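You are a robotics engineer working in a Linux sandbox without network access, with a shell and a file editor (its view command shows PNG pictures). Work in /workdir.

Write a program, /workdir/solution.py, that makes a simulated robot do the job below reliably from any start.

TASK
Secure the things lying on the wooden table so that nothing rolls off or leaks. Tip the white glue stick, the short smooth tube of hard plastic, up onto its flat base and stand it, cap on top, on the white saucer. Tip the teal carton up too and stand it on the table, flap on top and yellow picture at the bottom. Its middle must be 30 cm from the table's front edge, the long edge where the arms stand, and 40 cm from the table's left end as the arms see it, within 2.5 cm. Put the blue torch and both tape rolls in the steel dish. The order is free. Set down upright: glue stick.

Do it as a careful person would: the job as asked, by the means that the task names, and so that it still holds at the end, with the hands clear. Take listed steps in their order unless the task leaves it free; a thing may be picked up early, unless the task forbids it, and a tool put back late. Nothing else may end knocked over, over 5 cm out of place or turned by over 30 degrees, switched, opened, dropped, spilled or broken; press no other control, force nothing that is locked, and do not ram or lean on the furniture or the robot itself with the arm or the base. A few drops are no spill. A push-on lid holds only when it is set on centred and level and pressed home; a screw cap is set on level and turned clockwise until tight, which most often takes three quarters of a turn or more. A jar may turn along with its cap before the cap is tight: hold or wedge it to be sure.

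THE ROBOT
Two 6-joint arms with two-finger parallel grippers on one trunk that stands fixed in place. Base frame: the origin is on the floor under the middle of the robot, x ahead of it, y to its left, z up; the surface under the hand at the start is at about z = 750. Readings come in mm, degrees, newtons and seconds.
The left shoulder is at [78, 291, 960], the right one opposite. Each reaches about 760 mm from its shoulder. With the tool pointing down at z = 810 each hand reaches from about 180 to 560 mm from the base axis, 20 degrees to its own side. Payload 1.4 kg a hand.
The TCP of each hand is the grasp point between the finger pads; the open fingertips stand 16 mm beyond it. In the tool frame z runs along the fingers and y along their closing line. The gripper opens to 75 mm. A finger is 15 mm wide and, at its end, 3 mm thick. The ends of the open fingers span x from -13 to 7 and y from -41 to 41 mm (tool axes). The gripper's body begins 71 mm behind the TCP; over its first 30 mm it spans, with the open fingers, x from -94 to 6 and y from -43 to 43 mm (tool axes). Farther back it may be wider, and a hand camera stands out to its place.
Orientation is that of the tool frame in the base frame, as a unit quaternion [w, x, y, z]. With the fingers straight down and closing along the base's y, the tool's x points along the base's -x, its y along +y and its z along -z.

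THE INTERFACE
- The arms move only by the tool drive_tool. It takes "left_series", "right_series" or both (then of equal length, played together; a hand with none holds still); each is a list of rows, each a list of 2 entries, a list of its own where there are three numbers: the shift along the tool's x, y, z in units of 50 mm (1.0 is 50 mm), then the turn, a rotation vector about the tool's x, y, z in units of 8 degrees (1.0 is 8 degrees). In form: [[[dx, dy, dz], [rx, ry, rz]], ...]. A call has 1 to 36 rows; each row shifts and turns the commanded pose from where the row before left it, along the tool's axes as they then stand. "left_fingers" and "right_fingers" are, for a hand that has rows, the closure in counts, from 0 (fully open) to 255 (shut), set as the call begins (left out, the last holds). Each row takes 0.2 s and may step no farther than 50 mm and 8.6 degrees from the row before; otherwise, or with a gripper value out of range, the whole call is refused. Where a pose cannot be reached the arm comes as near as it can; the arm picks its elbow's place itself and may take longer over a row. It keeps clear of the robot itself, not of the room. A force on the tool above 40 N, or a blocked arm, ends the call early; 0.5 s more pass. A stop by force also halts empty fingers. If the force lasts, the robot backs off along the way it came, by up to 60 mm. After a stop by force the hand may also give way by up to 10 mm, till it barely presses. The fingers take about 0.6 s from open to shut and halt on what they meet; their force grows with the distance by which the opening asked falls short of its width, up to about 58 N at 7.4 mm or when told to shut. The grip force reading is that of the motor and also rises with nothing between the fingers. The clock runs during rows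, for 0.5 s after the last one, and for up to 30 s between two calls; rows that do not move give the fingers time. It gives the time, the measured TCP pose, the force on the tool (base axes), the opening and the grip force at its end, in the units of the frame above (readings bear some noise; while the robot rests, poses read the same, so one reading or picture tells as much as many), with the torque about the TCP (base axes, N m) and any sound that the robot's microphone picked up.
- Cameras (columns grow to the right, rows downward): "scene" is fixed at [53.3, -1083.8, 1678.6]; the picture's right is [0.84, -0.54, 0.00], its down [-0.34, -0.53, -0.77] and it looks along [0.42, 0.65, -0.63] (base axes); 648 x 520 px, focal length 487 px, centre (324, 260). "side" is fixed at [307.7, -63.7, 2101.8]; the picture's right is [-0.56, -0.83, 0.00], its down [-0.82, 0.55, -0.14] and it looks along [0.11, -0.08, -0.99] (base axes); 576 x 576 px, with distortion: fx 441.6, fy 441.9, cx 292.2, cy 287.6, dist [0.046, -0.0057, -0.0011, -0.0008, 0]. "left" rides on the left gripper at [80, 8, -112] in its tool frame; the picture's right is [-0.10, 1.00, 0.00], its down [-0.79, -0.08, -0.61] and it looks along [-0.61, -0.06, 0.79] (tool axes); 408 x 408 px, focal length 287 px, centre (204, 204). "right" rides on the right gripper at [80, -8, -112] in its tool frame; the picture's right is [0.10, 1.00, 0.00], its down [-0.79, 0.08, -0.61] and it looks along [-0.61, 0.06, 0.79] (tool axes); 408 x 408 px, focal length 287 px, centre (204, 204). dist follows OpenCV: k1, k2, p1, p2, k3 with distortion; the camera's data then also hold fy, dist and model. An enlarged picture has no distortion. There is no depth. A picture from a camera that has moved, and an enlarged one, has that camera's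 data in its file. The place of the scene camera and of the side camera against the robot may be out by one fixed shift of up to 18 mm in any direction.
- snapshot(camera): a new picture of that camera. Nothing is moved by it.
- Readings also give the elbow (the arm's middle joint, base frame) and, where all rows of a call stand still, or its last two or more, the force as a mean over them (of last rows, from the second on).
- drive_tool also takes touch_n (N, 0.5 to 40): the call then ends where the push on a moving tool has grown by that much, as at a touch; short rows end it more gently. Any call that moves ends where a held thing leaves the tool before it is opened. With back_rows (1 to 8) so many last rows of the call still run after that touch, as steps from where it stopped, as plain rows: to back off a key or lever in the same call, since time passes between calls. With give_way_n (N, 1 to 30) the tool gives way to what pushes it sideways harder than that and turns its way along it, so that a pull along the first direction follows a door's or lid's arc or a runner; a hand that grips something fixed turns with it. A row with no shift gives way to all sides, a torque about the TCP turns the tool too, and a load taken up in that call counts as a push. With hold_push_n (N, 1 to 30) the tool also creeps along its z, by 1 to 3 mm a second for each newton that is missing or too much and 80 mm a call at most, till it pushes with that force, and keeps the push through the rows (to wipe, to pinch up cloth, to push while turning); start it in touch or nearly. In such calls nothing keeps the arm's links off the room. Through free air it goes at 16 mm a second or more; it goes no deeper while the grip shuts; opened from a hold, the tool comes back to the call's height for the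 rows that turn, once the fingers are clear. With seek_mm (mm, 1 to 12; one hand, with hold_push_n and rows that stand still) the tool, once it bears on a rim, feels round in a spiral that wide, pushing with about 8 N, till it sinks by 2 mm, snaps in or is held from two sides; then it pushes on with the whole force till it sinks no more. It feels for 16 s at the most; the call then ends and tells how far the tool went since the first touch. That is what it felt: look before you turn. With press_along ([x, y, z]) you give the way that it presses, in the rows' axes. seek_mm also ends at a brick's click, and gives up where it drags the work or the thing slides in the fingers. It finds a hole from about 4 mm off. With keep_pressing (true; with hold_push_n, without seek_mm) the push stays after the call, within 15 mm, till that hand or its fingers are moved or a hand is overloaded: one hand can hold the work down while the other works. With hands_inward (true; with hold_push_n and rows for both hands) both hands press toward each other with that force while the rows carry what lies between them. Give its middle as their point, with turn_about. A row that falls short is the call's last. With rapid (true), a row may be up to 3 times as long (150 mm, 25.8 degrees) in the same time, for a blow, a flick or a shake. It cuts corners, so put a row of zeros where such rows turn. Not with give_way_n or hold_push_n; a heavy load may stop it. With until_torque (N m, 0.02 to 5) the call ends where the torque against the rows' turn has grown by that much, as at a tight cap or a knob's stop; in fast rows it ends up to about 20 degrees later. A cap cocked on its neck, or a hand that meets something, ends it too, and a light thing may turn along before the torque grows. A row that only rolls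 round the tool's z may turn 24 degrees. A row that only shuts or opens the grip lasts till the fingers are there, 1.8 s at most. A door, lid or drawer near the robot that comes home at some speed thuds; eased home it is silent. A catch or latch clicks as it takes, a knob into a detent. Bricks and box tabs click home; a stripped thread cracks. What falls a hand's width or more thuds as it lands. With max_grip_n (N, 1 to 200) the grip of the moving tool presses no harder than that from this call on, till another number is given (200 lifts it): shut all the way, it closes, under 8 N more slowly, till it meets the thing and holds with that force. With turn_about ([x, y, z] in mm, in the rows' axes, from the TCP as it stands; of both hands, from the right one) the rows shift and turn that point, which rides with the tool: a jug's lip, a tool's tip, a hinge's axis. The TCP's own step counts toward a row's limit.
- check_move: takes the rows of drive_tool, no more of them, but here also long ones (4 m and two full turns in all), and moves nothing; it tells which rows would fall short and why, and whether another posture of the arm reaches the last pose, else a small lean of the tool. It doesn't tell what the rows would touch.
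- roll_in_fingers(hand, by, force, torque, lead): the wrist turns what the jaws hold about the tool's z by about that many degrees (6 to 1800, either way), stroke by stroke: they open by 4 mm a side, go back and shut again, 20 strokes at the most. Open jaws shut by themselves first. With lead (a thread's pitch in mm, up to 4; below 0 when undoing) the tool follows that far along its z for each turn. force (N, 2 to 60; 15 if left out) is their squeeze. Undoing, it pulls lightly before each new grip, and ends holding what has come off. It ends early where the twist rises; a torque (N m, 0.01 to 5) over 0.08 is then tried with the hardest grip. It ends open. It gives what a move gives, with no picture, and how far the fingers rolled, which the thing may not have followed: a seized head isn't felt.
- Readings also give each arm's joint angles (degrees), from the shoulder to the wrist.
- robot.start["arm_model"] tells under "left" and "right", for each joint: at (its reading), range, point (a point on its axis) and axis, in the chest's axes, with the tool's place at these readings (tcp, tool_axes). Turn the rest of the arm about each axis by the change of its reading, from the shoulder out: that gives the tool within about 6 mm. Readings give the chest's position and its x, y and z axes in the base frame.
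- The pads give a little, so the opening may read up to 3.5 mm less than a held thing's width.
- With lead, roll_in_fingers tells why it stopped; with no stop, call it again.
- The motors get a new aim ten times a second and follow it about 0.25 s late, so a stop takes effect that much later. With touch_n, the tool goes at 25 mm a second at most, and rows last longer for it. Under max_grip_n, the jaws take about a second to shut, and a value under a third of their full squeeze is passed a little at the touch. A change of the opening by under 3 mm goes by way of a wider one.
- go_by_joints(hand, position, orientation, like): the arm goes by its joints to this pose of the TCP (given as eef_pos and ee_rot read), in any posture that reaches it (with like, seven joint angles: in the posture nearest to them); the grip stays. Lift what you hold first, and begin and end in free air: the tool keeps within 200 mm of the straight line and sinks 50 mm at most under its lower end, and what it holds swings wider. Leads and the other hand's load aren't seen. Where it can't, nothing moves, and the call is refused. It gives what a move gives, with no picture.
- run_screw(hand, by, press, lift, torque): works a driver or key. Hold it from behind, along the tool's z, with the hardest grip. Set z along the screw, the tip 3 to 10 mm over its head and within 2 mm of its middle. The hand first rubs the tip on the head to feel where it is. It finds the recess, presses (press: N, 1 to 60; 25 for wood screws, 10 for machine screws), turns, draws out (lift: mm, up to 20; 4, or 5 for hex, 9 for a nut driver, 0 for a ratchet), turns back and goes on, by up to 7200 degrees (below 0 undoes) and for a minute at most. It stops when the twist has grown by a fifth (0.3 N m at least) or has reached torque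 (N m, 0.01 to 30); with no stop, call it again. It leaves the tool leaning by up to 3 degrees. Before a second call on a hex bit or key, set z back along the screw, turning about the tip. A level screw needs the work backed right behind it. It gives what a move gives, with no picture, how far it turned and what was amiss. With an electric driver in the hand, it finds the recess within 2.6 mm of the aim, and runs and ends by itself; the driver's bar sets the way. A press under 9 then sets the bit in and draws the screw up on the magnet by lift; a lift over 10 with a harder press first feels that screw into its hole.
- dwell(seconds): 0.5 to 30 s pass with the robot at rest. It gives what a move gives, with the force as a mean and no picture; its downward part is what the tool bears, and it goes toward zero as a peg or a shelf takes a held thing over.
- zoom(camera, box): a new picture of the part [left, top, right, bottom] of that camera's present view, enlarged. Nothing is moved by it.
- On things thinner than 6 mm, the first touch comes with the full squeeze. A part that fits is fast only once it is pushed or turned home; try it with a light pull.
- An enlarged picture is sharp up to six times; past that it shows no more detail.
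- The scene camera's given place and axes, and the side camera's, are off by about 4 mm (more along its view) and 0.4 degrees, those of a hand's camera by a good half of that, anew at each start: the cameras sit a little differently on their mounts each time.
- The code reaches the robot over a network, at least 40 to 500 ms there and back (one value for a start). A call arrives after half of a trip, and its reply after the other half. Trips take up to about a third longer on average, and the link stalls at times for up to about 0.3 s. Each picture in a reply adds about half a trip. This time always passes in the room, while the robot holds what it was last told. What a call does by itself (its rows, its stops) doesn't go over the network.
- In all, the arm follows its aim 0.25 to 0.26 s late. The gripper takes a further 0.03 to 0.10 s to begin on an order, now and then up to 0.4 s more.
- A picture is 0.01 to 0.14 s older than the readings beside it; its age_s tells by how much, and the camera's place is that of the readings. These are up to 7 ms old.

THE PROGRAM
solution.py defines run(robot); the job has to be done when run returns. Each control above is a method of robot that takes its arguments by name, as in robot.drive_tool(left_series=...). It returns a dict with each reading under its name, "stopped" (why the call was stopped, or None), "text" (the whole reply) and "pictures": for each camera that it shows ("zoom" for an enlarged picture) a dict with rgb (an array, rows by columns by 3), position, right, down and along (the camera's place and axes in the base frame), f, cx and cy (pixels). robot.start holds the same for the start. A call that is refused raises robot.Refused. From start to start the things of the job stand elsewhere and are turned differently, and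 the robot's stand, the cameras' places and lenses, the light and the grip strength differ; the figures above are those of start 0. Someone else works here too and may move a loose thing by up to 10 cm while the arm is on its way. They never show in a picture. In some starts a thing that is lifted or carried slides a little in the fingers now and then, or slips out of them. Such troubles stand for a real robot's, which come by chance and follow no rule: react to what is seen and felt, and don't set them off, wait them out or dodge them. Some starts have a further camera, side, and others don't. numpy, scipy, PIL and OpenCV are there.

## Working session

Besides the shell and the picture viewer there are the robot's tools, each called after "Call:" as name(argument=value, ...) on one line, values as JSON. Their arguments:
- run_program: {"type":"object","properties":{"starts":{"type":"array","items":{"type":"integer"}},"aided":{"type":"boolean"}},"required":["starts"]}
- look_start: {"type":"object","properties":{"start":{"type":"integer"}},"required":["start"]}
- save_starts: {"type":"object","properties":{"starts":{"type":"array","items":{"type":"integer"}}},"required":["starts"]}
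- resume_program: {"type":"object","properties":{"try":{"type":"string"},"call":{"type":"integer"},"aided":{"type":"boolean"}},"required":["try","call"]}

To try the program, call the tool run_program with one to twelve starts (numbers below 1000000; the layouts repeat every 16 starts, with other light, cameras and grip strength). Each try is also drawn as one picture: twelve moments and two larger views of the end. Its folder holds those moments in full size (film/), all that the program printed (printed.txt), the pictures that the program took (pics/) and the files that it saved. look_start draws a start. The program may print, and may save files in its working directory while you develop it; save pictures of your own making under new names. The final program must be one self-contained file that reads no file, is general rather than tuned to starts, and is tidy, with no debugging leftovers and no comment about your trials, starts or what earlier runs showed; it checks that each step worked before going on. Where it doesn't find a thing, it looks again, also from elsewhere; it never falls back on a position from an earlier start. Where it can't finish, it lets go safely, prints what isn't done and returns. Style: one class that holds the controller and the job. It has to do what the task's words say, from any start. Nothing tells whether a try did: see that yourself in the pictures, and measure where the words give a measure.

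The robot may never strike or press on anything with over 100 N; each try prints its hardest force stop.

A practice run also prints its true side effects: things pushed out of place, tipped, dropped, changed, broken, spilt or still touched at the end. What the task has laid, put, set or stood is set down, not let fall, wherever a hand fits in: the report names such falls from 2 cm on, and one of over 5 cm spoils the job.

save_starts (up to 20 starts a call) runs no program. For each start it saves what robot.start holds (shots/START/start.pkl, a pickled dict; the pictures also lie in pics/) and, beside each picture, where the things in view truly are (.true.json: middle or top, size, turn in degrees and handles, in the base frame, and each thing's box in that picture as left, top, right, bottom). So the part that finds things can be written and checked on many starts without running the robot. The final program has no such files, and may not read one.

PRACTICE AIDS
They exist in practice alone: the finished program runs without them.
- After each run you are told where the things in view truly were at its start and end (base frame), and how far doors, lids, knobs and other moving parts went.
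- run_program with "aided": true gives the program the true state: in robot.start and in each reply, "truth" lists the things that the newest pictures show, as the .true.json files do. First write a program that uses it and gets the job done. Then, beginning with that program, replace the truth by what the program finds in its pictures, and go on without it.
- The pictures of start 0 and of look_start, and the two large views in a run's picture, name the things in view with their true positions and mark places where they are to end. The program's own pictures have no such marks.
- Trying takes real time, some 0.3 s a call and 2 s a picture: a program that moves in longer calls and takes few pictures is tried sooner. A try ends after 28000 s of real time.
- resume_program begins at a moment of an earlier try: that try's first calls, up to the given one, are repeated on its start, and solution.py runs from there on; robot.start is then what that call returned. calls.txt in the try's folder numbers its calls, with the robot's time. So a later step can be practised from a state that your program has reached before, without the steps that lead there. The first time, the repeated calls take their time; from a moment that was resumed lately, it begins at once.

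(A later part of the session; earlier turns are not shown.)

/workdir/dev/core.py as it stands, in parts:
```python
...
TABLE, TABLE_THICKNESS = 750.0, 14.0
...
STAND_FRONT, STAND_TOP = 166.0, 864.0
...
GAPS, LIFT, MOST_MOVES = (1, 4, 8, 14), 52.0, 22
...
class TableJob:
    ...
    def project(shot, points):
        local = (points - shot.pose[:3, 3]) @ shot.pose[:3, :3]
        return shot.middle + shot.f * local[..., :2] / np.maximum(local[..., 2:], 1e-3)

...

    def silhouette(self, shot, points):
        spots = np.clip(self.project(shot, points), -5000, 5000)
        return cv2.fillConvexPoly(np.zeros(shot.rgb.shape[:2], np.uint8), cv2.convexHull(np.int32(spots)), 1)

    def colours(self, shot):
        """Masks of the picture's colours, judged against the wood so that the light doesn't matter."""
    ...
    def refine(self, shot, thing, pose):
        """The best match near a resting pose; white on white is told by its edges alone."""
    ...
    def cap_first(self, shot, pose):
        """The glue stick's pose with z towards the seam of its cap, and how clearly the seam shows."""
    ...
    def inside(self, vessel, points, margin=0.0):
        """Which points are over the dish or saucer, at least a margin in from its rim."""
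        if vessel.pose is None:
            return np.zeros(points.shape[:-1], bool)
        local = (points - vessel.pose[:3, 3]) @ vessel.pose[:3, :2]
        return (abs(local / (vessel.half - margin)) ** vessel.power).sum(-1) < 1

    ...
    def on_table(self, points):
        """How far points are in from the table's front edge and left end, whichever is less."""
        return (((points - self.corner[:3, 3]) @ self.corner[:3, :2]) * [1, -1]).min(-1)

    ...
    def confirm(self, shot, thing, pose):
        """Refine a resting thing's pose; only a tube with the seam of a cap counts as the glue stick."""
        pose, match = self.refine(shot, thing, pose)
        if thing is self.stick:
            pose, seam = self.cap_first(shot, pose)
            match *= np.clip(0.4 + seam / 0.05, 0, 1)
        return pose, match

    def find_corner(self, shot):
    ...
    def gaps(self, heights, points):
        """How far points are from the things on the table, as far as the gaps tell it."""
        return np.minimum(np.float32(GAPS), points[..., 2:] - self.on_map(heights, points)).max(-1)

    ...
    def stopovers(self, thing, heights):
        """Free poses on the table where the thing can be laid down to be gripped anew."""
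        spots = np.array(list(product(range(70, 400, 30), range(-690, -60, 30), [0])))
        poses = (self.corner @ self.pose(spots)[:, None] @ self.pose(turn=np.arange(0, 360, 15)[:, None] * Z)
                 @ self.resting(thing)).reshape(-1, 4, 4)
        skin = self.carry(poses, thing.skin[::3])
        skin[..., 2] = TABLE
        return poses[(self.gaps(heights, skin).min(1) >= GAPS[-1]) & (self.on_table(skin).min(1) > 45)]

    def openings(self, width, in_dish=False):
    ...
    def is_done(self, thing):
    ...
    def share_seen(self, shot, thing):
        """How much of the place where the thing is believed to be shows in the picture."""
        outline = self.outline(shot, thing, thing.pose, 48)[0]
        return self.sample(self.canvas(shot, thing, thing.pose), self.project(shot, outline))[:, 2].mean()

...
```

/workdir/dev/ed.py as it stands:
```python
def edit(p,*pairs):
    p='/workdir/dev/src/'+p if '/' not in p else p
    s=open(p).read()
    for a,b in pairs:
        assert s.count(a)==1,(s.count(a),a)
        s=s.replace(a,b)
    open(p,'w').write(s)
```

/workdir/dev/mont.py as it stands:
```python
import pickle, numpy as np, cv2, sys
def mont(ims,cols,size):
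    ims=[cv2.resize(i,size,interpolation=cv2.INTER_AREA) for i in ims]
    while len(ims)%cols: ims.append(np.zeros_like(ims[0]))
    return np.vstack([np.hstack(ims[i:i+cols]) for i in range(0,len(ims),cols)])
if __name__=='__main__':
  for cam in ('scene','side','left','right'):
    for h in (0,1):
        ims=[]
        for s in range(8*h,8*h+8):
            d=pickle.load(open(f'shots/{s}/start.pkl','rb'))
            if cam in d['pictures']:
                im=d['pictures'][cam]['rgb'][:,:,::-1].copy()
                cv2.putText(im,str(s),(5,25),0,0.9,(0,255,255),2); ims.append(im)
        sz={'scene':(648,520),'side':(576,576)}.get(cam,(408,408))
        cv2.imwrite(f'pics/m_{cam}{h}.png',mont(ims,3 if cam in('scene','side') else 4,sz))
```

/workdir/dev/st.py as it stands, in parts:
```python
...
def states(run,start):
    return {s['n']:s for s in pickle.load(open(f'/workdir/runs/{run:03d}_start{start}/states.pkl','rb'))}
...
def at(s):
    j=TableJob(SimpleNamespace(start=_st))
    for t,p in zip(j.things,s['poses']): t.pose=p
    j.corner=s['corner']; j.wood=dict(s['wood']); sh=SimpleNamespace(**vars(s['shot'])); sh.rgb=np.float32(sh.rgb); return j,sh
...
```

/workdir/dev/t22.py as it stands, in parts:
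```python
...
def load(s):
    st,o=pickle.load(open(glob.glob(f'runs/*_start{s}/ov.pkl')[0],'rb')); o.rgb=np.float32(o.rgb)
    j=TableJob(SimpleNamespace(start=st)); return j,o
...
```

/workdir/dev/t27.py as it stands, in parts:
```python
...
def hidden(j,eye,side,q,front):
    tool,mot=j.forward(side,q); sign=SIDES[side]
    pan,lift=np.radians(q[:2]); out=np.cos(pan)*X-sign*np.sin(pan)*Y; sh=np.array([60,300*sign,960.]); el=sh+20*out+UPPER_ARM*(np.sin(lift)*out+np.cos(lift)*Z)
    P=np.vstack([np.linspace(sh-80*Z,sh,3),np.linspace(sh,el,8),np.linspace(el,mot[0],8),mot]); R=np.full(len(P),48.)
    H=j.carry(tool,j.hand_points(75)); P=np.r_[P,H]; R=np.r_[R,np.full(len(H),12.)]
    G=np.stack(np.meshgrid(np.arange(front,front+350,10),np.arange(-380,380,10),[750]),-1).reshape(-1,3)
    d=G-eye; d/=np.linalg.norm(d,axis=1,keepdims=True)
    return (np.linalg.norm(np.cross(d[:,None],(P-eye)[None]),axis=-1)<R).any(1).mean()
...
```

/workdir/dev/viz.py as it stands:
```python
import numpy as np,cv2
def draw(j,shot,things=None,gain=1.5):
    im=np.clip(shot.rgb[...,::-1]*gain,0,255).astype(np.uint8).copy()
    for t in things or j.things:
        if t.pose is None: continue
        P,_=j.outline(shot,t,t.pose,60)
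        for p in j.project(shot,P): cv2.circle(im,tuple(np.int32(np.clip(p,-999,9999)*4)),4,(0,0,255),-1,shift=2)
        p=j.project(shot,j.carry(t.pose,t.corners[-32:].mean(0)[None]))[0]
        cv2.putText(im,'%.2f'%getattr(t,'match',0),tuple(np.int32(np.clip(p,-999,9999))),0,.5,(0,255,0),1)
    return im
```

```bash
cd /workdir/dev; cat src/70*.py; cat dbg.py dbgcls.py st.py m.py
```

```text
    # ---------------------------------------------------------------- keeping track of the things

    def hide_robot(self, shot):
        """Mark the parts of a picture that the robot and what it holds may hide."""
        shot.hidden = []
        ball = 55 * np.array([step / np.linalg.norm(step) for step in product((-1, 0, 1), repeat=3) if any(step)])
        for side in [shot.camera] if shot.camera in SIDES else SIDES:
            opening = self.reading[side + "_width"]
            parts = [self.finger_points(opening, way) for way in (-1, 1)]
            if side == shot.camera:
                parts.append(np.array(list(product((-94, -6), (-70, 70), (-58, -71)))))
            else:
                links = self.links(side, self.joints(side))
                shot.hidden += [np.r_[start + ball, end + ball] for start, end in zip(np.r_[links[:1] - 90 * Z, links], links)]
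                points = self.hand_points(opening)
                parts.append(np.r_[points[points[:, 2] < -50], ball - [HAND_OFFSET, 0, HAND]])
            if self.move and self.move.held and self.move.side == side:
                parts.append(self.carry(np.linalg.inv(self.move.grasp), self.move.thing.corners))
            shot.hidden += [self.carry(self.tool(side), part) for part in parts]
        return shot

    def look(self, camera, thing=None):
        """A hand's whole picture, which also refines its arm's calibration, or the scene camera's round a thing."""
        if camera in SIDES:
            shot = self.picture(camera)
            self.learn_from(SimpleNamespace(**vars(shot)))
            self.place_camera(shot)
            return self.hide_robot(shot)
        middle = self.project(self.view(camera), thing.pose[:3, 3])
        return self.hide_robot(self.picture(camera, np.r_[middle - [80, 64], middle + [80, 64]]))

    def share_seen(self, shot, thing):
        """How much of the place where the thing is believed to be shows in the picture."""
        outline = self.outline(shot, thing, thing.pose, 48)[0]
        return self.sample(self.canvas(shot, thing, thing.pose), self.project(shot, outline))[:, 2].mean()

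    def note(self, thing, pose):
        """Take down a thing's pose; what lies in the dish goes along with it."""
        if thing is self.dish and thing.pose is not None:
            pose = pose @ self.pose(turn=180 * Z * (pose[:3, 0] @ thing.pose[:3, 0] < 0))
            for content in list(filter(self.is_done, (self.torch, *self.rolls))):
                content.pose = pose @ np.linalg.inv(thing.pose) @ content.pose
        thing.pose = pose

    def find(self, shot, thing):
        """Look for a thing where it was and then anywhere in the picture; returns whether its pose is known."""
        twins = [roll.pose[:3, 3] for roll in self.rolls
                 if thing in self.rolls and roll is not thing and roll.pose is not None]
        # The dish's wall hides what lies in it from afar, so that is only looked for outside.
        stowed = shot.camera not in SIDES and self.vessel_for(thing) is self.dish and self.is_done(thing)

        def allowed(points):
            free = ~(stowed & self.inside(self.dish, points, -10))
            for twin in twins:
                free = free & (np.linalg.norm((points - twin)[..., :2], axis=-1) > 28)
            return free

        pose, match = (None, 0.0) if thing.pose is None or stowed else self.confirm(shot, thing, thing.pose)
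        if match < SURE:
            other, better = self.search(shot, thing, allowed)
            if better > max(match + 0.1, thing.least, SURE * stowed):
                pose, match = other, better
        if match >= SEEN:
            self.note(thing, pose)
        return match >= SEEN or stowed or (thing.pose is not None and self.share_seen(shot, thing) < 0.3)

    def look_over(self):
        """Bring every thing's pose up to date from above; what isn't seen there is sought with the hands."""
        for side in SIDES:
            self.park(side)
        overview = self.hide_robot(self.survey())
        order = self.things[:2] + sorted(self.things[2:], key=self.is_done)
        lost = [thing for thing in order if not self.find(overview, thing)]
        self.map_clutter(overview, lost)
        for thing in lost:
            if not self.seek(thing):
                thing.pose = None

    def seek(self, thing):
        """Look for a thing with the hands' cameras, first over the place where it was; returns whether it is seen."""
        last = thing.lost_at if thing.pose is None else thing.pose
        places = [pose[:2, 3] for pose in (last, self.dish.pose) if pose is not None]
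        places += [(self.corner[0, 3] + x, y) for x in (70, 220) for y in (220, 70, -80, -230)]
        heights = self.heights()
        for x, y in places if thing.hunts < 2 else ():
            views = np.array([self.looking_down([x, y, TABLE + 50], lean, heading) @ self.pose([20, 0, -distance])
                              for distance, lean, heading in product((130, 90), (0, 20, 35), (0, -40, 40))])
            fits = {side: np.minimum(self.fitness(side, views, 10 * Z, OPENING, heights, 12), 1) for side in SIDES}
            side = max(SIDES, key=lambda side: fits[side].max())
            with suppress(self.Trouble):
                if fits[side].max() > 0.4:
                    self.go_over(side, views[fits[side].argmax()], heights)
                    last = thing.pose
                    if self.find(self.look(side), thing) and thing.pose is not last:
                        return True
        thing.hunts += 1
        return False

    # ---------------------------------------------------------------- moving one thing

    def go_over(self, side, tool, heights, load=None):
        """Bring one hand to a pose in free air, with the other out of its way."""
        for other in SIDES.keys() - {side}:
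            self.park(other)
        self.travel(side, self.joints_for(side, tool)[0], heights, load)

    def holds(self, move):
        return abs(self.reading[move.side + "_width"] + 1.5 - move.width) < 6

    def pick(self, move):
        """Check from close by that the thing is still there, then grip and lift it."""
        side, thing = move.side, move.thing
        away = self.way_out(thing, thing.pose, thing.pose @ move.grasp)
        self.set_fingers(side, OPENING)
        self.go_over(side, self.pose(away) @ thing.pose @ move.grasp, self.heights())
        shot = self.look(side)
        pose, match = self.confirm(shot, thing, thing.pose)
        if match < SEEN or np.abs(pose - thing.pose)[:3, 3].max() > 12 or pose[:3, 2] @ thing.pose[:3, 2] < 0.9:
            if not self.find(shot, thing):
                thing.pose = None
            raise self.Trouble(f"the {thing.name} isn't where it was")
        thing.pose = move.origin = pose
        tool = pose @ move.grasp
        self.set_fingers(side, self.openings(move.width, self.inside(self.dish, pose[:3, 3])))
        left = self.close_in(side, tool, away / np.linalg.norm(away), (44, 28, 13, 0))
        if (self.settle(side, tool) if left is None else left) > 6:
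            raise self.Trouble(f"the fingers don't get round the {thing.name}")
        self.set_fingers(side, 0, thing.squeeze)
        if not self.holds(move):
            raise self.Trouble(f"the fingers missed the {thing.name}")
        move.held = True
        self.straight(side, self.pose(LIFT * Z) @ tool)
        self.settle(side, self.pose(LIFT * Z) @ tool, 4)

    def bring(self, move, goal):
        """Carry the held thing over a pose."""
        load = self.carry(np.linalg.inv(move.grasp), move.thing.skin[::2])
        self.go_over(move.side, self.pose(LIFT * Z) @ goal @ move.grasp, move.heights, load)
        if not self.holds(move):
            raise self.Trouble(f"the {move.thing.name} slipped")

    def shift_of(self, vessel, side):
        """Look whether the dish or saucer under the held thing is still there; returns a small shift to follow."""
        for camera in (side, "scene"):
            shot = self.look(camera, vessel)
            if self.share_seen(shot, vessel) > 0.4:
                pose, match = self.confirm(shot, vessel, vessel.pose)
                shift = (pose - vessel.pose)[:3, 3]
                if match < 0.8 * SEEN or np.linalg.norm(shift) > 13:
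                    raise self.Trouble(f"the {vessel.name} isn't where it was")
                return 0.6 * shift * (match > SURE)
        return np.zeros(3)

    def set_down(self, move, goal, leeway=np.inf):
        """Lower the held thing until it bears on something, at most a leeway above the goal, and let go of it."""
        side, thing = move.side, move.thing
        in_dish = self.inside(self.dish, goal[:3, 3])
        gaps = ((42, 29, 18, 9, 3) if in_dish else (26, 14, 5)) + tuple(range(-1, -26, -4))
        left = self.close_in(side, goal @ move.grasp, Z, gaps)
        if left is None or left > leeway or not self.holds(move):
            raise self.Trouble(f"the {thing.name} doesn't come to rest where it should")
        self.bias[side] = np.zeros(6)
        self.straight(side, self.tool(side))
        self.set_fingers(side, self.openings(move.width, in_dish))
        move.held, thing.pose = False, goal.copy()
        thing.pose[2, 3] = self.floor(goal[:3, 3]) + self.resting(thing)[2, 3]
        tool = self.tool(side)
        self.straight(side, self.pose(self.way_out(thing, goal, tool)) @ tool)
        self.set_fingers(side, OPENING)

    def inspect(self, move):
        """See from the hand how the thing has come to rest, and with it the dish and all that is in it."""
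        shot, thing = self.look(move.side), move.thing
        in_dish = self.inside(self.dish, thing.pose[:3, 3])
        for other in [self.dish, *filter(self.is_done, (self.torch, *self.rolls))] if in_dish else [thing]:
            pose, match = self.confirm(shot, other, other.pose)
            if match > (SURE if other is self.dish else 0.7 * SEEN):
                self.note(other, pose)
            elif other is thing and in_dish and not self.find(shot, thing):
                thing.pose, thing.lost_at = None, thing.pose

    def make(self, move):
        """Carry out a planned move."""
        thing, goal = move.thing, move.goal
        vessel = self.vessel_for(thing) if move.final else None
        self.pick(move)
        self.bring(move, goal)
        if vessel:
            goal = self.pose(self.shift_of(vessel, move.side)) @ goal
        self.set_down(move, goal, 18 if vessel is self.dish else 14)
        thing.stopovers += not move.final
        self.inspect(move)

    def recover(self, move):
        """After a trouble, put what is still held back or else down where it is, and get the hand up and open."""
        side, thing = move.side, move.thing
        thing.failures.append((side, move.origin @ move.grasp))
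        for back in (True, True, False):
            with suppress(self.Trouble):
                if move.held and self.holds(move):
                    pose = self.tool(side) @ np.linalg.inv(move.grasp)
                    height = self.carry(pose, thing.corners)[:, 2].min() - TABLE
                    if back:
                        self.straight(side, self.pose(max(LIFT - height, 10) * Z) @ self.tool(side))
                        self.bring(move, move.origin)
                    self.set_down(move, move.origin if back else self.pose(-height * Z) @ pose)
                    return
        if move.held:
            move.held, thing.pose, thing.lost_at = False, None, self.tool(side)
        with suppress(self.Trouble):
            self.set_fingers(side, self.reading[side + "_width"] + 14)
            tool = self.tool(side)
            if tool[2, 3] < (move.origin @ move.grasp)[2, 3] + LIFT - 10:
                self.straight(side, self.pose(self.way_out(thing, move.origin, tool)) @ tool)
            self.set_fingers(side, OPENING)

    # ---------------------------------------------------------------- the job

    def get_ready(self):
        for side in SIDES:
            self.jump(side, READY)
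            self.follow(side, PARKED)
        self.overview = self.hide_robot(self.survey())
        self.calibrate()
        self.find_corner(self.overview)

    def undone(self):
        return [thing for thing in (self.torch, *self.rolls, self.carton, self.stick) if not self.is_done(thing)]

    def next_move(self):
        """The first good move in the order of the job, in which the things that can topple come last."""
        moves = []
        for move in filter(None, map(self.plan, self.undone())):
            moves.append(move)
            if move.value > 0.55:
                break
        return max(moves, key=lambda move: move.value, default=None)

    def work(self):
        try:
            self.get_ready()
            for count in range(MOST_MOVES + 1):
                self.move = None
                try:
                    self.look_over()
                    self.move = self.next_move() if count < MOST_MOVES else None
                    if self.move is None:
                        break
                    self.make(self.move)
                except self.Trouble as trouble:
                    print(f"Trouble: {trouble}.")
                    if self.move:
                        self.recover(self.move)
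            for side in SIDES:
                self.park(side)
        except self.Trouble as trouble:
            print(f"Giving up: {trouble}.")
        undone = ", ".join(thing.name for thing in self.undone())
        print(f"Not done: {undone}." if undone else "All is done.")


def run(robot):
    TableJob(robot).work()
from rec import Rec
from dbgcls import make_debug
def run(robot):
    import traceback
    R=Rec(robot); j=make_debug(TableJob,globals())(R)
    try: j.work()
    except Exception: print(traceback.format_exc()[-900:])
    finally: R.save(); j.finish()
import numpy as np, cv2, time, pickle, os
from types import SimpleNamespace
from viz import draw
def make_debug(Base,G,outdir='.'):
    np.set_printoptions(precision=1,suppress=True,linewidth=200)
    class D(Base):
        def __init__(s,r):
            s.lines=[]; s.n=0; s.t0=time.process_time(); s.insearch=False; s.states=[]; super().__init__(r)
        def log(s,*a,show=False):
            n=len(s.robot.log) if not hasattr(type(s.robot),'End') else s.robot.i
            t=' '.join(str(x) for x in a); s.lines.append(f"[{n} t={s.reading['clock']:.0f} cpu={time.process_time()-s.t0:.0f}] "+t)
            if show: print(t)
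        def finish(s):
            open(outdir+'/dbg.txt','w').write('\n'.join(s.lines)+'\n'); pickle.dump(s.states,open(outdir+'/states.pkl','wb'))
        def rel(s,p): return (p[:3,3]-s.corner[:3,3])@s.corner[:3,:3]
        def save(s,shot,things,tag):
            im=draw(s,shot,things)
            for part in getattr(shot,'hidden',()):
                cv2.polylines(im,[cv2.convexHull(np.int32(np.clip(s.project(shot,part),-5000,5000)))],True,(255,128,0),1)
            cv2.putText(im,tag,(4,16),0,.55,(0,255,255),2); s.n+=1
            cv2.imwrite(f'{outdir}/d{s.n:02d}_{shot.camera}.jpg',im)
            sh=SimpleNamespace(**{k:v for k,v in vars(shot).items() if k not in('masks','light')}); sh.rgb=np.uint8(np.clip(shot.rgb,0,255))
            s.states.append(dict(n=s.n,tag=tag,shot=sh,poses=[t.pose for t in s.things],corner=s.corner,wood=dict(s.wood),
                                 tool={k:s.tool(k) for k in('left','right')},move=getattr(s,'mv',None)))
        def find_corner(s,shot):
            super().find_corner(shot); s.log('corner',s.corner[:3,3],s.turn_of(s.corner)[2].round(2),'sights',len(s.sights),show=True)
            for k in s.errors: s.log(k,s.errors[k],len(s.fingertips[k]))
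        def search(s,shot,thing,*a):
            s.insearch=True; r=super().search(shot,thing,*a); s.insearch=False
            s.log('  search',shot.camera,thing.name,None if r[0] is None else r[0][:3,3],round(float(r[1]),2)); thing.match=max(r[1],getattr(thing,'match',0)); return r
        def confirm(s,shot,thing,pose):
            p,m=super().confirm(shot,thing,pose)
            if not s.insearch:
                s.log('  confirm',shot.camera,thing.name,p[:3,3],'d',(p-pose)[:2,3],s.turn_of(p@np.linalg.inv(pose))[2].round(1),round(float(m),2))
                thing.match=m
                if shot.camera!='scene' or shot.rgb.shape[:2]==s.robot.start['pictures']['scene']['rgb'].shape[:2]: s.save(shot,[SimpleNamespace(**{**vars(thing),'pose':p,'match':m})],thing.name)
            return p,m
        def map_clutter(s,shot,lost):
            super().map_clutter(shot,lost); s.log('overview lost',[t.name for t in lost],show=bool(lost)); s.save(shot,s.things,'overview')
        def make(s,m):
            a=m.thing.pose@m.grasp; b=m.goal@m.grasp; L=lambda a:round(float(np.degrees(np.arccos(np.clip(-a[2,2],-1,1)))))
            s.mv=dict(name=m.thing.name,side=m.side,grasp=m.grasp,goal=m.goal,final=m.final,width=m.width)
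            s.log(f'{m.thing.name[:5]} {m.side[0]} {"goal" if m.final else "stop"} v{m.value:.2f} lean {L(a)}>{L(b)}',m.goal[:3,3].round(),show=True)
            super().make(m)
        def settle(s,side,target,*a):
            n=len(s.robot.log); d0=(s.tool(side)-target)[:3,3]; r=super().settle(side,target,*a)
            s.log('  settle',d0,'->',(s.tool(side)-target)[:3,3],s.turn_of(s.tool(side)@np.linalg.inv(target)),'calls',len(s.robot.log)-n,'bias',s.bias[side]); return r
        def straight(s,side,target,*a,**k):
            super().straight(side,target,*a,**k)
            s.log('  straight',target[:3,3],'miss',(s.tool(side)-target)[:3,3],'F',np.array(s.reading[side+'_ft_force']),'w',s.reading[side+'_width'])
        def travel(s,side,joints,*a):
            super().travel(side,joints,*a); s.log('  travel',side,np.array(joints),'miss',s.joints(side)-joints)
        def set_fingers(s,side,o,*a):
            r=super().set_fingers(side,o,*a); s.log('  fingers',round(float(o),1),'->',s.reading[side+'_width'],s.reading[side+'_grip_force']); return r
        def send(s,*a,**k):
            try: super().send(*a,**k)
            except s.Trouble as e: s.log('  STOP',e); raise
        def learn_from(s,shot,search=False):
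            a=s.tool_at(shot.camera,shot.joints); r=super().learn_from(shot,search)
            if s.corner is not None: s.log('  learn',shot.camera,r,(s.tool_at(shot.camera,shot.joints)-a)[:3,3],'left',(shot.pose@np.linalg.inv(s.mount(shot.camera))-s.tool_at(shot.camera,shot.joints))[:3,3])
            return r
        def close_in(s,*a):
            r=super().close_in(*a); s.log('  close_in left',r); return r
        def recover(s,m):
            s.log('RECOVER'); super().recover(m)
    return D
import sys; sys.path.insert(0,'/workdir/dev')
from core import *
import pickle,glob,time
from viz import draw
from mont import mont
np.set_printoptions(precision=1,suppress=True,linewidth=200)
def states(run,start):
    return {s['n']:s for s in pickle.load(open(f'/workdir/runs/{run:03d}_start{start}/states.pkl','rb'))}
_st=pickle.load(open('/workdir/shots/0/start.pkl','rb'))
def at(s):
    j=TableJob(SimpleNamespace(start=_st))
    for t,p in zip(j.things,s['poses']): t.pose=p
    j.corner=s['corner']; j.wood=dict(s['wood']); sh=SimpleNamespace(**vars(s['shot'])); sh.rgb=np.float32(sh.rgb); return j,sh
def maskpic(j,sh):
    m=j.colours(sh); c=np.zeros(sh.rgb.shape,np.uint8); c[m['seen']>0]=(0,60,80)
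    for k,v in (('grey',(128,128,128)),('dark',(70,70,70)),('pale',(255,255,255)),('blue',(255,0,0)),('teal',(200,200,0)),('pink',(150,100,255))): c[m[k]>0]=v
    return c
def crop(j,sh,im,p,r=90,size=300):
    c=np.int32(j.project(sh,p)); im=cv2.copyMakeBorder(im,r,r,r,r,0); c=np.clip(c,0,sh.size)
    return cv2.resize(im[c[1]:c[1]+2*r,c[0]:c[0]+2*r],(size,size),interpolation=cv2.INTER_CUBIC)
import sys,glob,cv2; sys.path.insert(0,'/workdir/dev')
from mont import mont
import numpy as np
r,s=sys.argv[1].split(':')
d=f'/workdir/runs/{int(r):03d}_start{s}'
fs=sorted(glob.glob(d+'/d*.jpg'))
if len(sys.argv)>2: fs=[f for f in fs if str(int(f.split('/')[-1][1:].split('_')[0])) in sys.argv[2:]]
else: fs=[f for f in fs if 'scene' not in f]
ims=[cv2.imread(f) for f in fs]
for i,f in zip(ims,fs): cv2.putText(i,f.split('/')[-1][1:].split('_')[0],(4,36),0,.6,(255,255,255),2)
n=len(ims); cols=min(n,8 if n>24 else 6 if n>12 else 4 if n>4 else 2); sz=min(1900//cols,900 if n<3 else 470)
cv2.imwrite('/workdir/pics/t.png',mont(ims,cols,(sz,sz)))
```

```bash
cd /workdir/dev; cat rec.py; cat viz.py; cat t33.py; cat t22.py; python3 -c "
import json;d=json.load(open('/workdir/shots/0/pics/000_scene.true.json'));print(json.dumps(d)[:2500])"; ls /workdir/runs; df -h /workdir | tail -1
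```

```text
import pickle,copy,numpy as np,time
class Rec:
    """records every call and reply"""
    def __init__(s,robot): s.r=robot; s.start=robot.start; s.Refused=robot.Refused; s.log=[('start',{},robot.start)]
    def __getattr__(s,n):
        f=getattr(s.r,n)
        def g(**k):
            try: r=f(**k)
            except s.Refused as e: s.log.append((n,k,str(e))); raise
            s.log.append((n,k,r)); return r
        return g
    def save(s): pickle.dump(s.log,open('log.pkl','wb'))
class Replay:
    class Refused(Exception): pass
    class End(BaseException): pass
    def __init__(s,path): s.log=pickle.load(open(path+'/log.pkl','rb')); s.start=s.log[0][2]; s.i=0
    def __getattr__(s,n):
        def g(**k):
            s.i+=1
            if s.i>=len(s.log): raise s.End('end of log')
            m,kk,r=s.log[s.i]
            if m!=n: raise s.End(f'call {s.i}: {n} but log has {m}')
            if isinstance(r,str): raise s.Refused(r)
            return r
        return g
import numpy as np,cv2
def draw(j,shot,things=None,gain=1.5):
    im=np.clip(shot.rgb[...,::-1]*gain,0,255).astype(np.uint8).copy()
    for t in things or j.things:
        if t.pose is None: continue
        P,_=j.outline(shot,t,t.pose,60)
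        for p in j.project(shot,P): cv2.circle(im,tuple(np.int32(np.clip(p,-999,9999)*4)),4,(0,0,255),-1,shift=2)
        p=j.project(shot,j.carry(t.pose,t.corners[-32:].mean(0)[None]))[0]
        cv2.putText(im,'%.2f'%getattr(t,'match',0),tuple(np.int32(np.clip(p,-999,9999))),0,.5,(0,255,0),1)
    return im
from st import *
np.set_printoptions(precision=0)
run=int(sys.argv[1])
for s in map(int,sys.argv[2:]):
    R={}
    for n,v in states(run,s).items():
        j,sh=at(v)
        for t in j.things:
            if t.pose is None or (v['tag']!='overview' and t.name!=v['tag']): continue
            if v['tag']=='overview' and j.vessel_for(t) is j.dish and j.is_done(t): continue
            if j.share_seen(sh,t)<0.3 and t in j.rolls: continue
            if t is j.stick and t.pose[2,2]<-.9: t.pose=t.pose@j.pose(turn=180*X)
            p,m=j.confirm(sh,t,t.pose); d=np.linalg.norm((p-t.pose)[:3,3]); x=f'{m:.2f}'[1:]+(f'({d:.0f})' if d>3 else '')
            if t is j.stick: x+=f's{j.cap_first(sh,p)[1]:.2f}'.replace('s0','s')+('FLIP' if p[:3,2]@t.pose[:3,2]<0 else '')+'^'*int(p[2,2]>.9)
            R.setdefault((t.name,'ov' if v['tag']=='overview' else 'h'),[]).append(x)
    for k in sorted(R): print(s,*k,*R[k][-9:])
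import sys; sys.path.insert(0,'dev')
from core import *
import pickle,glob,time
from t21 import setup
from viz import draw
from mont import mont
np.set_printoptions(precision=0,suppress=True,linewidth=200)
def load(s):
    st,o=pickle.load(open(glob.glob(f'runs/*_start{s}/ov.pkl')[0],'rb')); o.rgb=np.float32(o.rgb)
    j=TableJob(SimpleNamespace(start=st)); return j,o
if __name__=='__main__':
  for s in map(int,sys.argv[1:]):
    j,o=load(s); T=setup(s); j.find_corner(o); out=f'{s}: c{(j.corner-T.corner)[:2,3]}'
    for t,u in zip(j.things,T.things):
        ok=j.find(o,t)
        if not ok: out+=f' {t.name} LOST'; continue
        if t in j.rolls: u=min(T.rolls,key=lambda u:np.linalg.norm(u.pose-t.pose))
        d=(t.pose-u.pose)[:2,3]-(j.corner-T.corner)[:2,3]
        out+=f' {t.name[:3]}{d}{t.match:.2f}'+('' if t.pose[:3,2]@u.pose[:3,2]>0.98 else ' WRONG')
    p,m=j.search(o,j.stick,lambda P:np.linalg.norm(P-j.stick.pose[:3,3],axis=-1)>50); out+=f' | 2nd stick {m:.2f}'
    p,m=j.search(o,j.rolls[0],lambda P:np.all([np.linalg.norm(P-r.pose[:3,3],axis=-1)>40 for r in j.rolls],0)); out+=f' roll {m:.2f}'
    print(out,flush=True); cv2.imwrite(f'pics/ov{s}.jpg',draw(j,o))
{"time_s": 0.0, "things": [{"name": "glue stick", "centre": [313.0, 118.0, 760.0], "size": [20.0, 20.0, 73.0], "yaw": -90.0, "tilt": 90, "foot_top_z": [749.0, 771.0], "box": [176, 249, 196, 262]}, {"name": "saucer", "top": [577.0, 160.0, 755.0], "size": [57.0, 57.0], "yaw": 32.0}, {"name": "cough syrup carton", "centre": [400.0, 1.0, 771.0], "size": [58.0, 42.0, 142.0], "yaw": 0.0, "tilt": 90, "foot_top_z": [750.0, 792.0], "box": [205, 243, 245, 287]}, {"name": "table top", "top": [715.0, -250.0, 750.0], "size": [1160.0, 430.0], "yaw": -90.0}, {"name": "pocket torch", "centre": [366.0, 213.0, 767.0], "size":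 [130.0, 36.0, 36.0], "yaw": -145.0, "tilt": 2, "foot_top_z": [746.0, 787.0], "box": [171, 224, 199, 249]}, {"name": "dressing dish", "top": [368.0, -242.0, 754.0], "size": [110.0, 66.0], "yaw": -78.0}, {"name": "plaster tape roll", "centre": [282.0, -17.0, 762.0], "size": [36.0, 36.0, 25.0], "yaw": -157.0, "tilt": 0, "foot_top_z": [750.0, 775.0], "box": [182, 278, 196, 292]}, {"name": "plaster tape roll", "centre": [263.0, -93.0, 762.0], "size": [36.0, 36.0, 25.0], "yaw": 74.0, "tilt": 0, "foot_top_z": [750.0, 775.0], "box": [184, 296, 200, 311]}, {"name": "torch switch", "centre": [364.0, 212.0, 784.0], "moves": "slides", "axis": [-0.82, -0.58, 0.04], "now": 0.0, "shut_open": [0.0, 8.0]}, {"name": "steel dressing dish", "centre": [368.0, -242.0, 769.0], "size": [184.0, 109.0, 39.0], "yaw": -78.0, "tilt": 0, "foot_top_z": [750.0, 789.0], "box": [222, 294, 281, 344]}, {"name": "glue stick cap", "centre": [281.0, 118.0, 760.0], "size": [20.0, 20.0, 26.0], "yaw": -90.0, "tilt": 90, "foot_top_z": [749.0, 771.0], "box": [167, 255, 178, 264]}, {"name": "carton flap", "centre": [400.0, 73.0, 771.0], "handles": [[400.0, 73.0, 790.0]], "moves": "turns", "axis": [-1.0, 0.0, 0.0], "pivot": [400.0, 73.0, 750.0], "now": -0.0, "shut_open": [0.0, 88.0]}, {"name": "long wrapped bandage", "centre": [566.0, -266.0, 762.0], "corners": [[607.0, -220.0, 765.0], [585.0, -207.0, 760.0], [526.0, -312.0, 760.0], [548.0, -324.0, 760.0]], "top_z": 775.0, "box": [316, 281, 329, 319]}, {"name": "saucer", "centre": [577.0, 160.0, 759.0], "size": [120.0, 120.0, 18.0], "yaw": 32.0, "tilt": 0, "foot_top_z": [750.0, 768.0], "box": [237, 211, 274, 232]}]}
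002_start5
003_start5
006_start37
007_start5
008_start5
009_start0
009_start1
009_start10
009_start11
009_start12
009_start2
009_start3
009_start4
009_start6
009_start7
009_start8
009_start9
010_start16
010_start17
010_start18
010_start19
/dev/vda        252G  2.7G   79G   4% /
```

```bash
cd /workdir/dev; python3 - <<'E'
from ed import edit
edit('50_things.py',
('''    def silhouette(self, shot, points):
        spots = np.clip(self.project(shot, points), -5000, 5000)
        return cv2.fillConvexPoly(np.zeros(shot.rgb.shape[:2], np.uint8), cv2.convexHull(np.int32(spots)), 1)
''','''    def silhouette(self, shot, points):
        mask = np.zeros(shot.rgb.shape[:2], np.uint8)
        spots = np.clip(self.project(shot, points[(points - shot.pose[:3, 3]) @ shot.pose[:3, 2] > 10]), -5000, 5000)
        return cv2.fillConvexPoly(mask, cv2.convexHull(np.int32(spots)), 1) if len(spots) else mask
'''),
('''        if thing is self.stick:
            pose, seam = self.cap_first(shot, pose)
            match *= np.clip(0.4 + seam / 0.05, 0, 1)
        return pose, match
''','''        if thing is not self.stick:
            return pose, match
        turned, seam = self.cap_first(shot, pose)
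        if self.is_done(thing) and self.inside(self.saucer, pose[:3, 3], 25) and pose[2, 2] > 0.98:
            # The seam of the standing tube hardly shows from above.
            return pose, match
        return turned, match * np.clip(0.4 + seam / 0.05, 0, 1)
'''))
edit('70_job.py',
('''            if side == shot.camera:
                parts.append(np.array(list(product((-94, -6), (-70, 70), (-58, -71)))))
''','''            if side == shot.camera:
                parts.append(np.array(list(product((-94, -6), (-70, 70), (-58, -71)))))
                stand = product((0, STAND_FRONT), range(-400, 401, 25), (TABLE, STAND_TOP))
                shot.hidden.append(np.array(list(stand)) + self.errors[side][6] * X)
'''))
edit('60_plan.py',
('''        return poses[(self.gaps(heights, skin).min(1) >= GAPS[-1]) & (self.on_table(skin).min(1) > 45)]
''','''        elsewhere = np.linalg.norm((poses - thing.pose)[:, :3, 3], axis=1) > 40
        return poses[elsewhere & (self.gaps(heights, skin).min(1) >= GAPS[-1]) & (self.on_table(skin).min(1) > 45)]
'''))
E
cat src/*.py > core.py; grep -n "confirm [lr].* tape" ../runs/010_start1*/dbg.txt | cut -c1-170; grep -v '^\S* t=\S* cpu=\S*   ' ../runs/010_start17/dbg.txt | cut -c1-150
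```

```text
../runs/010_start16/dbg.txt:63:[92 t=221 cpu=36]   confirm right tape roll [267.4 -92.  762.5] d [-0.2  1.1] 0.0 0.82
../runs/010_start16/dbg.txt:94:[116 t=255 cpu=37]   confirm right tape roll [ 353.3 -220.8  766.5] d [ 5.9 -2.4] 0.0 0.62
../runs/010_start16/dbg.txt:108:[126 t=280 cpu=44]   confirm right tape roll [285.2 -15.2 762.5] d [-1.5  2. ] 0.0 0.96
../runs/010_start16/dbg.txt:138:[149 t=313 cpu=44]   confirm right tape roll [ 353.2 -220.8  766.5] d [-0.4  2.5] 0.0 0.59
../runs/010_start16/dbg.txt:139:[149 t=313 cpu=44]   confirm right tape roll [ 360.5 -271.6  766.5] d [3.2 2.3] 0.0 0.47
../runs/010_start17/dbg.txt:56:[83 t=189 cpu=31]   confirm right tape roll [231.1 -45.6 762.5] d [0.2 3.1] 0.0 0.98
../runs/010_start17/dbg.txt:86:[106 t=221 cpu=32]   confirm right tape roll [ 403.5 -204.8  766.5] d [2.5 4.4] 0.0 0.5
../runs/010_start17/dbg.txt:99:[116 t=242 cpu=35]   confirm right tape roll [ 208.2 -129.8  762.5] d [2.2 2.7] 0.0 0.49
../runs/010_start17/dbg.txt:100:[116 t=242 cpu=35]   confirm right tape roll [ 208.2 -129.8  762.5] d [2.2 2.7] 0.0 0.49
../runs/010_start17/dbg.txt:117:[126 t=264 cpu=39]   confirm right tape roll [ 207.8 -130.1  762.5] d [1.7 2.4] 0.0 0.5
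../runs/010_start17/dbg.txt:118:[126 t=264 cpu=39]   confirm right tape roll [ 207.8 -130.1  762.5] d [1.7 2.4] 0.0 0.5
../runs/010_start17/dbg.txt:135:[136 t=286 cpu=43]   confirm right tape roll [ 207.7 -129.5  762.5] d [1.6 2.9] 0.0 0.81
../runs/010_start17/dbg.txt:165:[158 t=316 cpu=44]   confirm right tape roll [ 403.5 -197.6  766.5] d [ 0.  -5.9] -0.0 0.4
../runs/010_start17/dbg.txt:166:[158 t=316 cpu=44]   confirm right tape roll [ 372.1 -160.7  766.5] d [ 9.2 -3. ] 0.0 0.36
../runs/010_start18/dbg.txt:58:[83 t=210 cpu=32]   confirm right tape roll [295.3 -25.4 762.5] d [-1.5  6.5] 0.0 0.97
../runs/010_start18/dbg.txt:88:[107 t=249 cpu=32]   confirm right tape roll [ 413.8 -337.7  766.5] d [5.2 5.1] -0.0 0.63
../runs/010_start18/dbg.txt:101:[117 t=278 cpu=38]   confirm right tape roll [ 270.8 -185.7  762.5] d [-0.5  3. ] 0.0 0.99
../runs/010_start18/dbg.txt:132:[143 t=321 cpu=38]   confirm right tape roll [ 414.5 -339.2  766.5] d [ 1.4 -1.5] -0.0 0.66
../runs/010_start18/dbg.txt:133:[143 t=321 cpu=38]   confirm right tape roll [ 386.8 -293.9  766.5] d [5.4 2. ] -0.0 0.63
../runs/010_start19/dbg.txt:58:[90 t=222 cpu=37]   confirm right tape roll [378.7 114.6 762.5] d [-0.6  2.6] 0.0 0.9
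../runs/010_start19/dbg.txt:88:[122 t=272 cpu=38]   confirm right tape roll [ 403.3 -226.2  766.5] d [13.3  7.5] -0.0 0.37
../runs/010_start19/dbg.txt:102:[134 t=302 cpu=45]   confirm right tape roll [306.7 -28.6 762.5] d [-2.6  4. ] 0.0 0.9
../runs/010_start19/dbg.txt:132:[159 t=345 cpu=46]   confirm right tape roll [ 395.9 -225.6  766.5] d [-11.5 -11.1] -0.0 0.38
../runs/010_start19/dbg.txt:133:[159 t=345 cpu=46]   confirm right tape roll [ 402.1 -175.5  766.5] d [  7.1 -10.4] -0.0 0.47
[37 t=100 cpu=16] corner [188.5 354.5 750. ] -0.0 sights 12
[37 t=100 cpu=16] left [ 0.3  0.3 -0.2  1.5  1.2 -0.9 -0.9  0.4  2.4 -1.5 -1.5 -0.1  0.  -0.2 -0.1] 2
[37 t=100 cpu=16] right [-0.   0.2  0.1  2.5 -0.3 -3.2  4.9 -0.2  2.5 -0.6  0.8  0.6  0.2 -0.2  0.1] 2
[41 t=100 cpu=27] overview lost []
[41 t=100 cpu=27] torch l goal v1.30 lean 38>38 [ 355. -209.  771.]
[80 t=177 cpu=29] overview lost []
[80 t=177 cpu=31] tape  r goal v1.34 lean 0>0 [ 400. -210.  769.]
[113 t=230 cpu=33] overview lost []
[113 t=230 cpu=35] tape  r goal v1.33 lean 0>0 [ 366. -165.  769.]
[116 t=242 cpu=35] RECOVER
[123 t=251 cpu=37] overview lost []
[123 t=251 cpu=38] tape  r goal v1.28 lean 0>0 [ 363. -162.  769.]
[126 t=264 cpu=39] RECOVER
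[133 t=274 cpu=41] overview lost []
[133 t=274 cpu=43] tape  r goal v1.28 lean 0>0 [ 368. -165.  769.]
[165 t=326 cpu=45] overview lost []
[165 t=326 cpu=46] carto l goal v1.33 lean 35>55 [489. -45. 821.]
[193 t=381 cpu=54] overview lost []
[193 t=381 cpu=57] glue  l stop v0.90 lean 0>0 [319. 175. 760.]
[222 t=436 cpu=65] overview lost []
[222 t=436 cpu=66] glue  r goal v1.31 lean 30>60 [519. 133. 796.]
[231 t=465 cpu=66] RECOVER
[242 t=484 cpu=73] overview lost []
[242 t=484 cpu=73] glue  r goal v0.97 lean 30>60 [519. 133. 796.]
[255 t=517 cpu=73] RECOVER
[266 t=536 cpu=80] overview lost []
[266 t=536 cpu=84] glue  l stop v0.93 lean 0>0 [319. 175. 760.]
[295 t=591 cpu=92] overview lost []
[295 t=591 cpu=96] glue  l stop v0.93 lean 0>0 [319. 175. 760.]
[324 t=646 cpu=104] overview lost []
[324 t=646 cpu=108] glue  l stop v0.93 lean 0>0 [319. 175. 760.]
[352 t=699 cpu=113] overview lost []
[352 t=699 cpu=113] glue  r goal v0.61 lean 25>65 [519. 133. 796.]
[392 t=772 cpu=125] overview lost []
```

```bash
cd /workdir/dev; cat > t34.py <<'E'
from st import *
run=int(sys.argv[1])
for s in map(int,sys.argv[2:]):
    S=states(run,s); out=[]
    for n,v in S.items():
        j,sh=at(v); t=j.stick
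        if j.saucer.pose is None or t.pose is None: continue
        standing=t.pose[2,3]>780
        if v['tag'] not in('overview','glue stick','saucer'): continue
        if not standing and v['tag']=='glue stick': continue
        if not standing: t.pose=j.pose(j.saucer.pose[:3,3]+45.8*Z)
        elif t.pose[2,2]<0: t.pose=t.pose@j.pose(turn=180*X)
        p,m=j.refine(sh,t,t.pose)
        out.append(f"{n}{sh.camera[0]}{'^' if standing else '_'}{m:.2f}({np.linalg.norm((p-t.pose)[:3,3]):.0f})v{j.share_seen(sh,t):.1f}")
    print(s,*out)
E
python3 t34.py 10 16 17 18 19
```

```text
16 6s_0.33(13)v1.0 12s_0.35(13)v1.0 19s_0.33(13)v1.0 22s_0.37(5)v1.0 25s_0.35(4)v1.0 27s_0.60(8)v0.5 28r^0.78(12)v1.0 29s^0.80(0)v1.0 30l^0.73(1)v1.0
17 1s_0.23(6)v1.0 6s_0.23(7)v1.0 12s_0.23(6)v1.0 15s_0.23(7)v1.0 18s_0.24(6)v1.0 25s_0.23(7)v1.0 28s_0.27(4)v0.7 31s_0.28(4)v0.7 33s_0.28(4)v0.7 35s_0.27(4)v0.7 38s_0.28(4)v0.7 41s_0.28(4)v0.7 44s_0.28(4)v0.7 46s_0.41(12)v0.3 47r^0.73(10)v1.0 48s^0.54(1)v0.6
18 1s_0.26(8)v1.0 6s_0.27(10)v1.0 12s_0.28(10)v1.0 19s_0.28(10)v1.0 22s_0.26(9)v1.0 25s_0.26(9)v1.0 27s_0.39(3)v0.4 28r^0.67(11)v1.0 29s^0.67(4)v1.0
19 1s_0.23(11)v1.0 6s_0.24(12)v1.0 12s_0.23(9)v1.0 19s_0.24(12)v1.0 22s_0.25(12)v1.0 24l_0.62(16)v0.1 25l^0.75(8)v1.0 26s^0.75(0)v1.0
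```

```bash
cd /workdir/dev; cat > t35.py <<'E'
from st import *
np.set_printoptions(precision=0)
run=int(sys.argv[1])
for s in map(int,sys.argv[2:]):
    S=states(run,s); out=[]
    for n,v in S.items():
        j,sh=at(v)
        for t in (j.dish,j.saucer,j.torch):
            if v['tag']!=t.name or (t is j.torch and not j.is_done(t)): continue
            p,m=j.confirm(sh,t,t.pose)
            out.append(f"{n}{sh.camera[0]} {t.name[:3]} {m:.2f}{(p-t.pose)[:2,3]@t.pose[:2,:2] if t is j.dish else (p-t.pose)[:2,3]}v{j.share_seen(sh,t):.1f};")
    print(s,*out)
E
python3 t35.py 10 16 17 18 19; python3 m.py 10:19
```

```text
16 3s dis 0.93[0. 0.]v0.7; 4r dis 0.58[-3. -2.]v0.3; 5r tor 0.60[-0.  1.]v0.4; 8r dis 0.98[1. 1.]v0.8; 9r dis 0.95[3. 0.]v0.8; 10r tor 0.64[-1. -1.]v0.7; 14r dis 0.98[-1.  1.]v0.8; 15r dis 0.98[-0. -0.]v0.7; 16r tor 0.78[-0.  2.]v0.7; 27s sau 0.88[-0.  0.]v0.7; 30l sau 0.93[-3.  4.]v1.0;
17 3s dis 0.96[-0.  0.]v0.8; 4l dis 0.55[-16.  -2.]v0.3; 5l tor 0.75[  8. -12.]v0.4; 8r dis 0.89[-1.  1.]v0.4; 9r dis 0.90[ 1. -2.]v0.5; 10r tor 0.71[-3. 12.]v1.0; 20r dis 0.84[ 1. -1.]v0.4; 21r dis 0.82[ 5. -5.]v0.5; 22r tor 0.74[ 0. -1.]v1.0; 46s sau 0.95[-0.  0.]v0.6;
18 3s dis 0.93[ 0. -1.]v0.6; 4r dis 0.54[12. -1.]v0.4; 5r tor 0.66[-7. 10.]v0.4; 8r dis 0.97[-2.  3.]v0.8; 9r dis 0.94[-2.  2.]v0.8; 10r tor 0.67[  8. -11.]v0.7; 14r dis 0.92[-1.  2.]v0.7; 15r dis 0.94[-1.  2.]v0.8; 16r tor 0.80[2. 1.]v0.7; 27s sau 0.95[ 0. -0.]v0.7;
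19 3s dis 0.90[ 0. -0.]v0.6; 4l dis 0.71[-12.   1.]v0.4; 5l tor 0.66[ -1. -11.]v0.4; 8s dis 0.84[-1. -1.]v0.8; 9r dis 0.95[-5. -3.]v0.4; 10r tor 0.64[ 3. 12.]v0.9; 14r dis 0.86[-0. -0.]v0.4; 15r dis 0.91[ 3. -3.]v0.5; 16r tor 0.71[ 1. -2.]v1.0; 24l sau 0.73[-2. -0.]v0.4;
```

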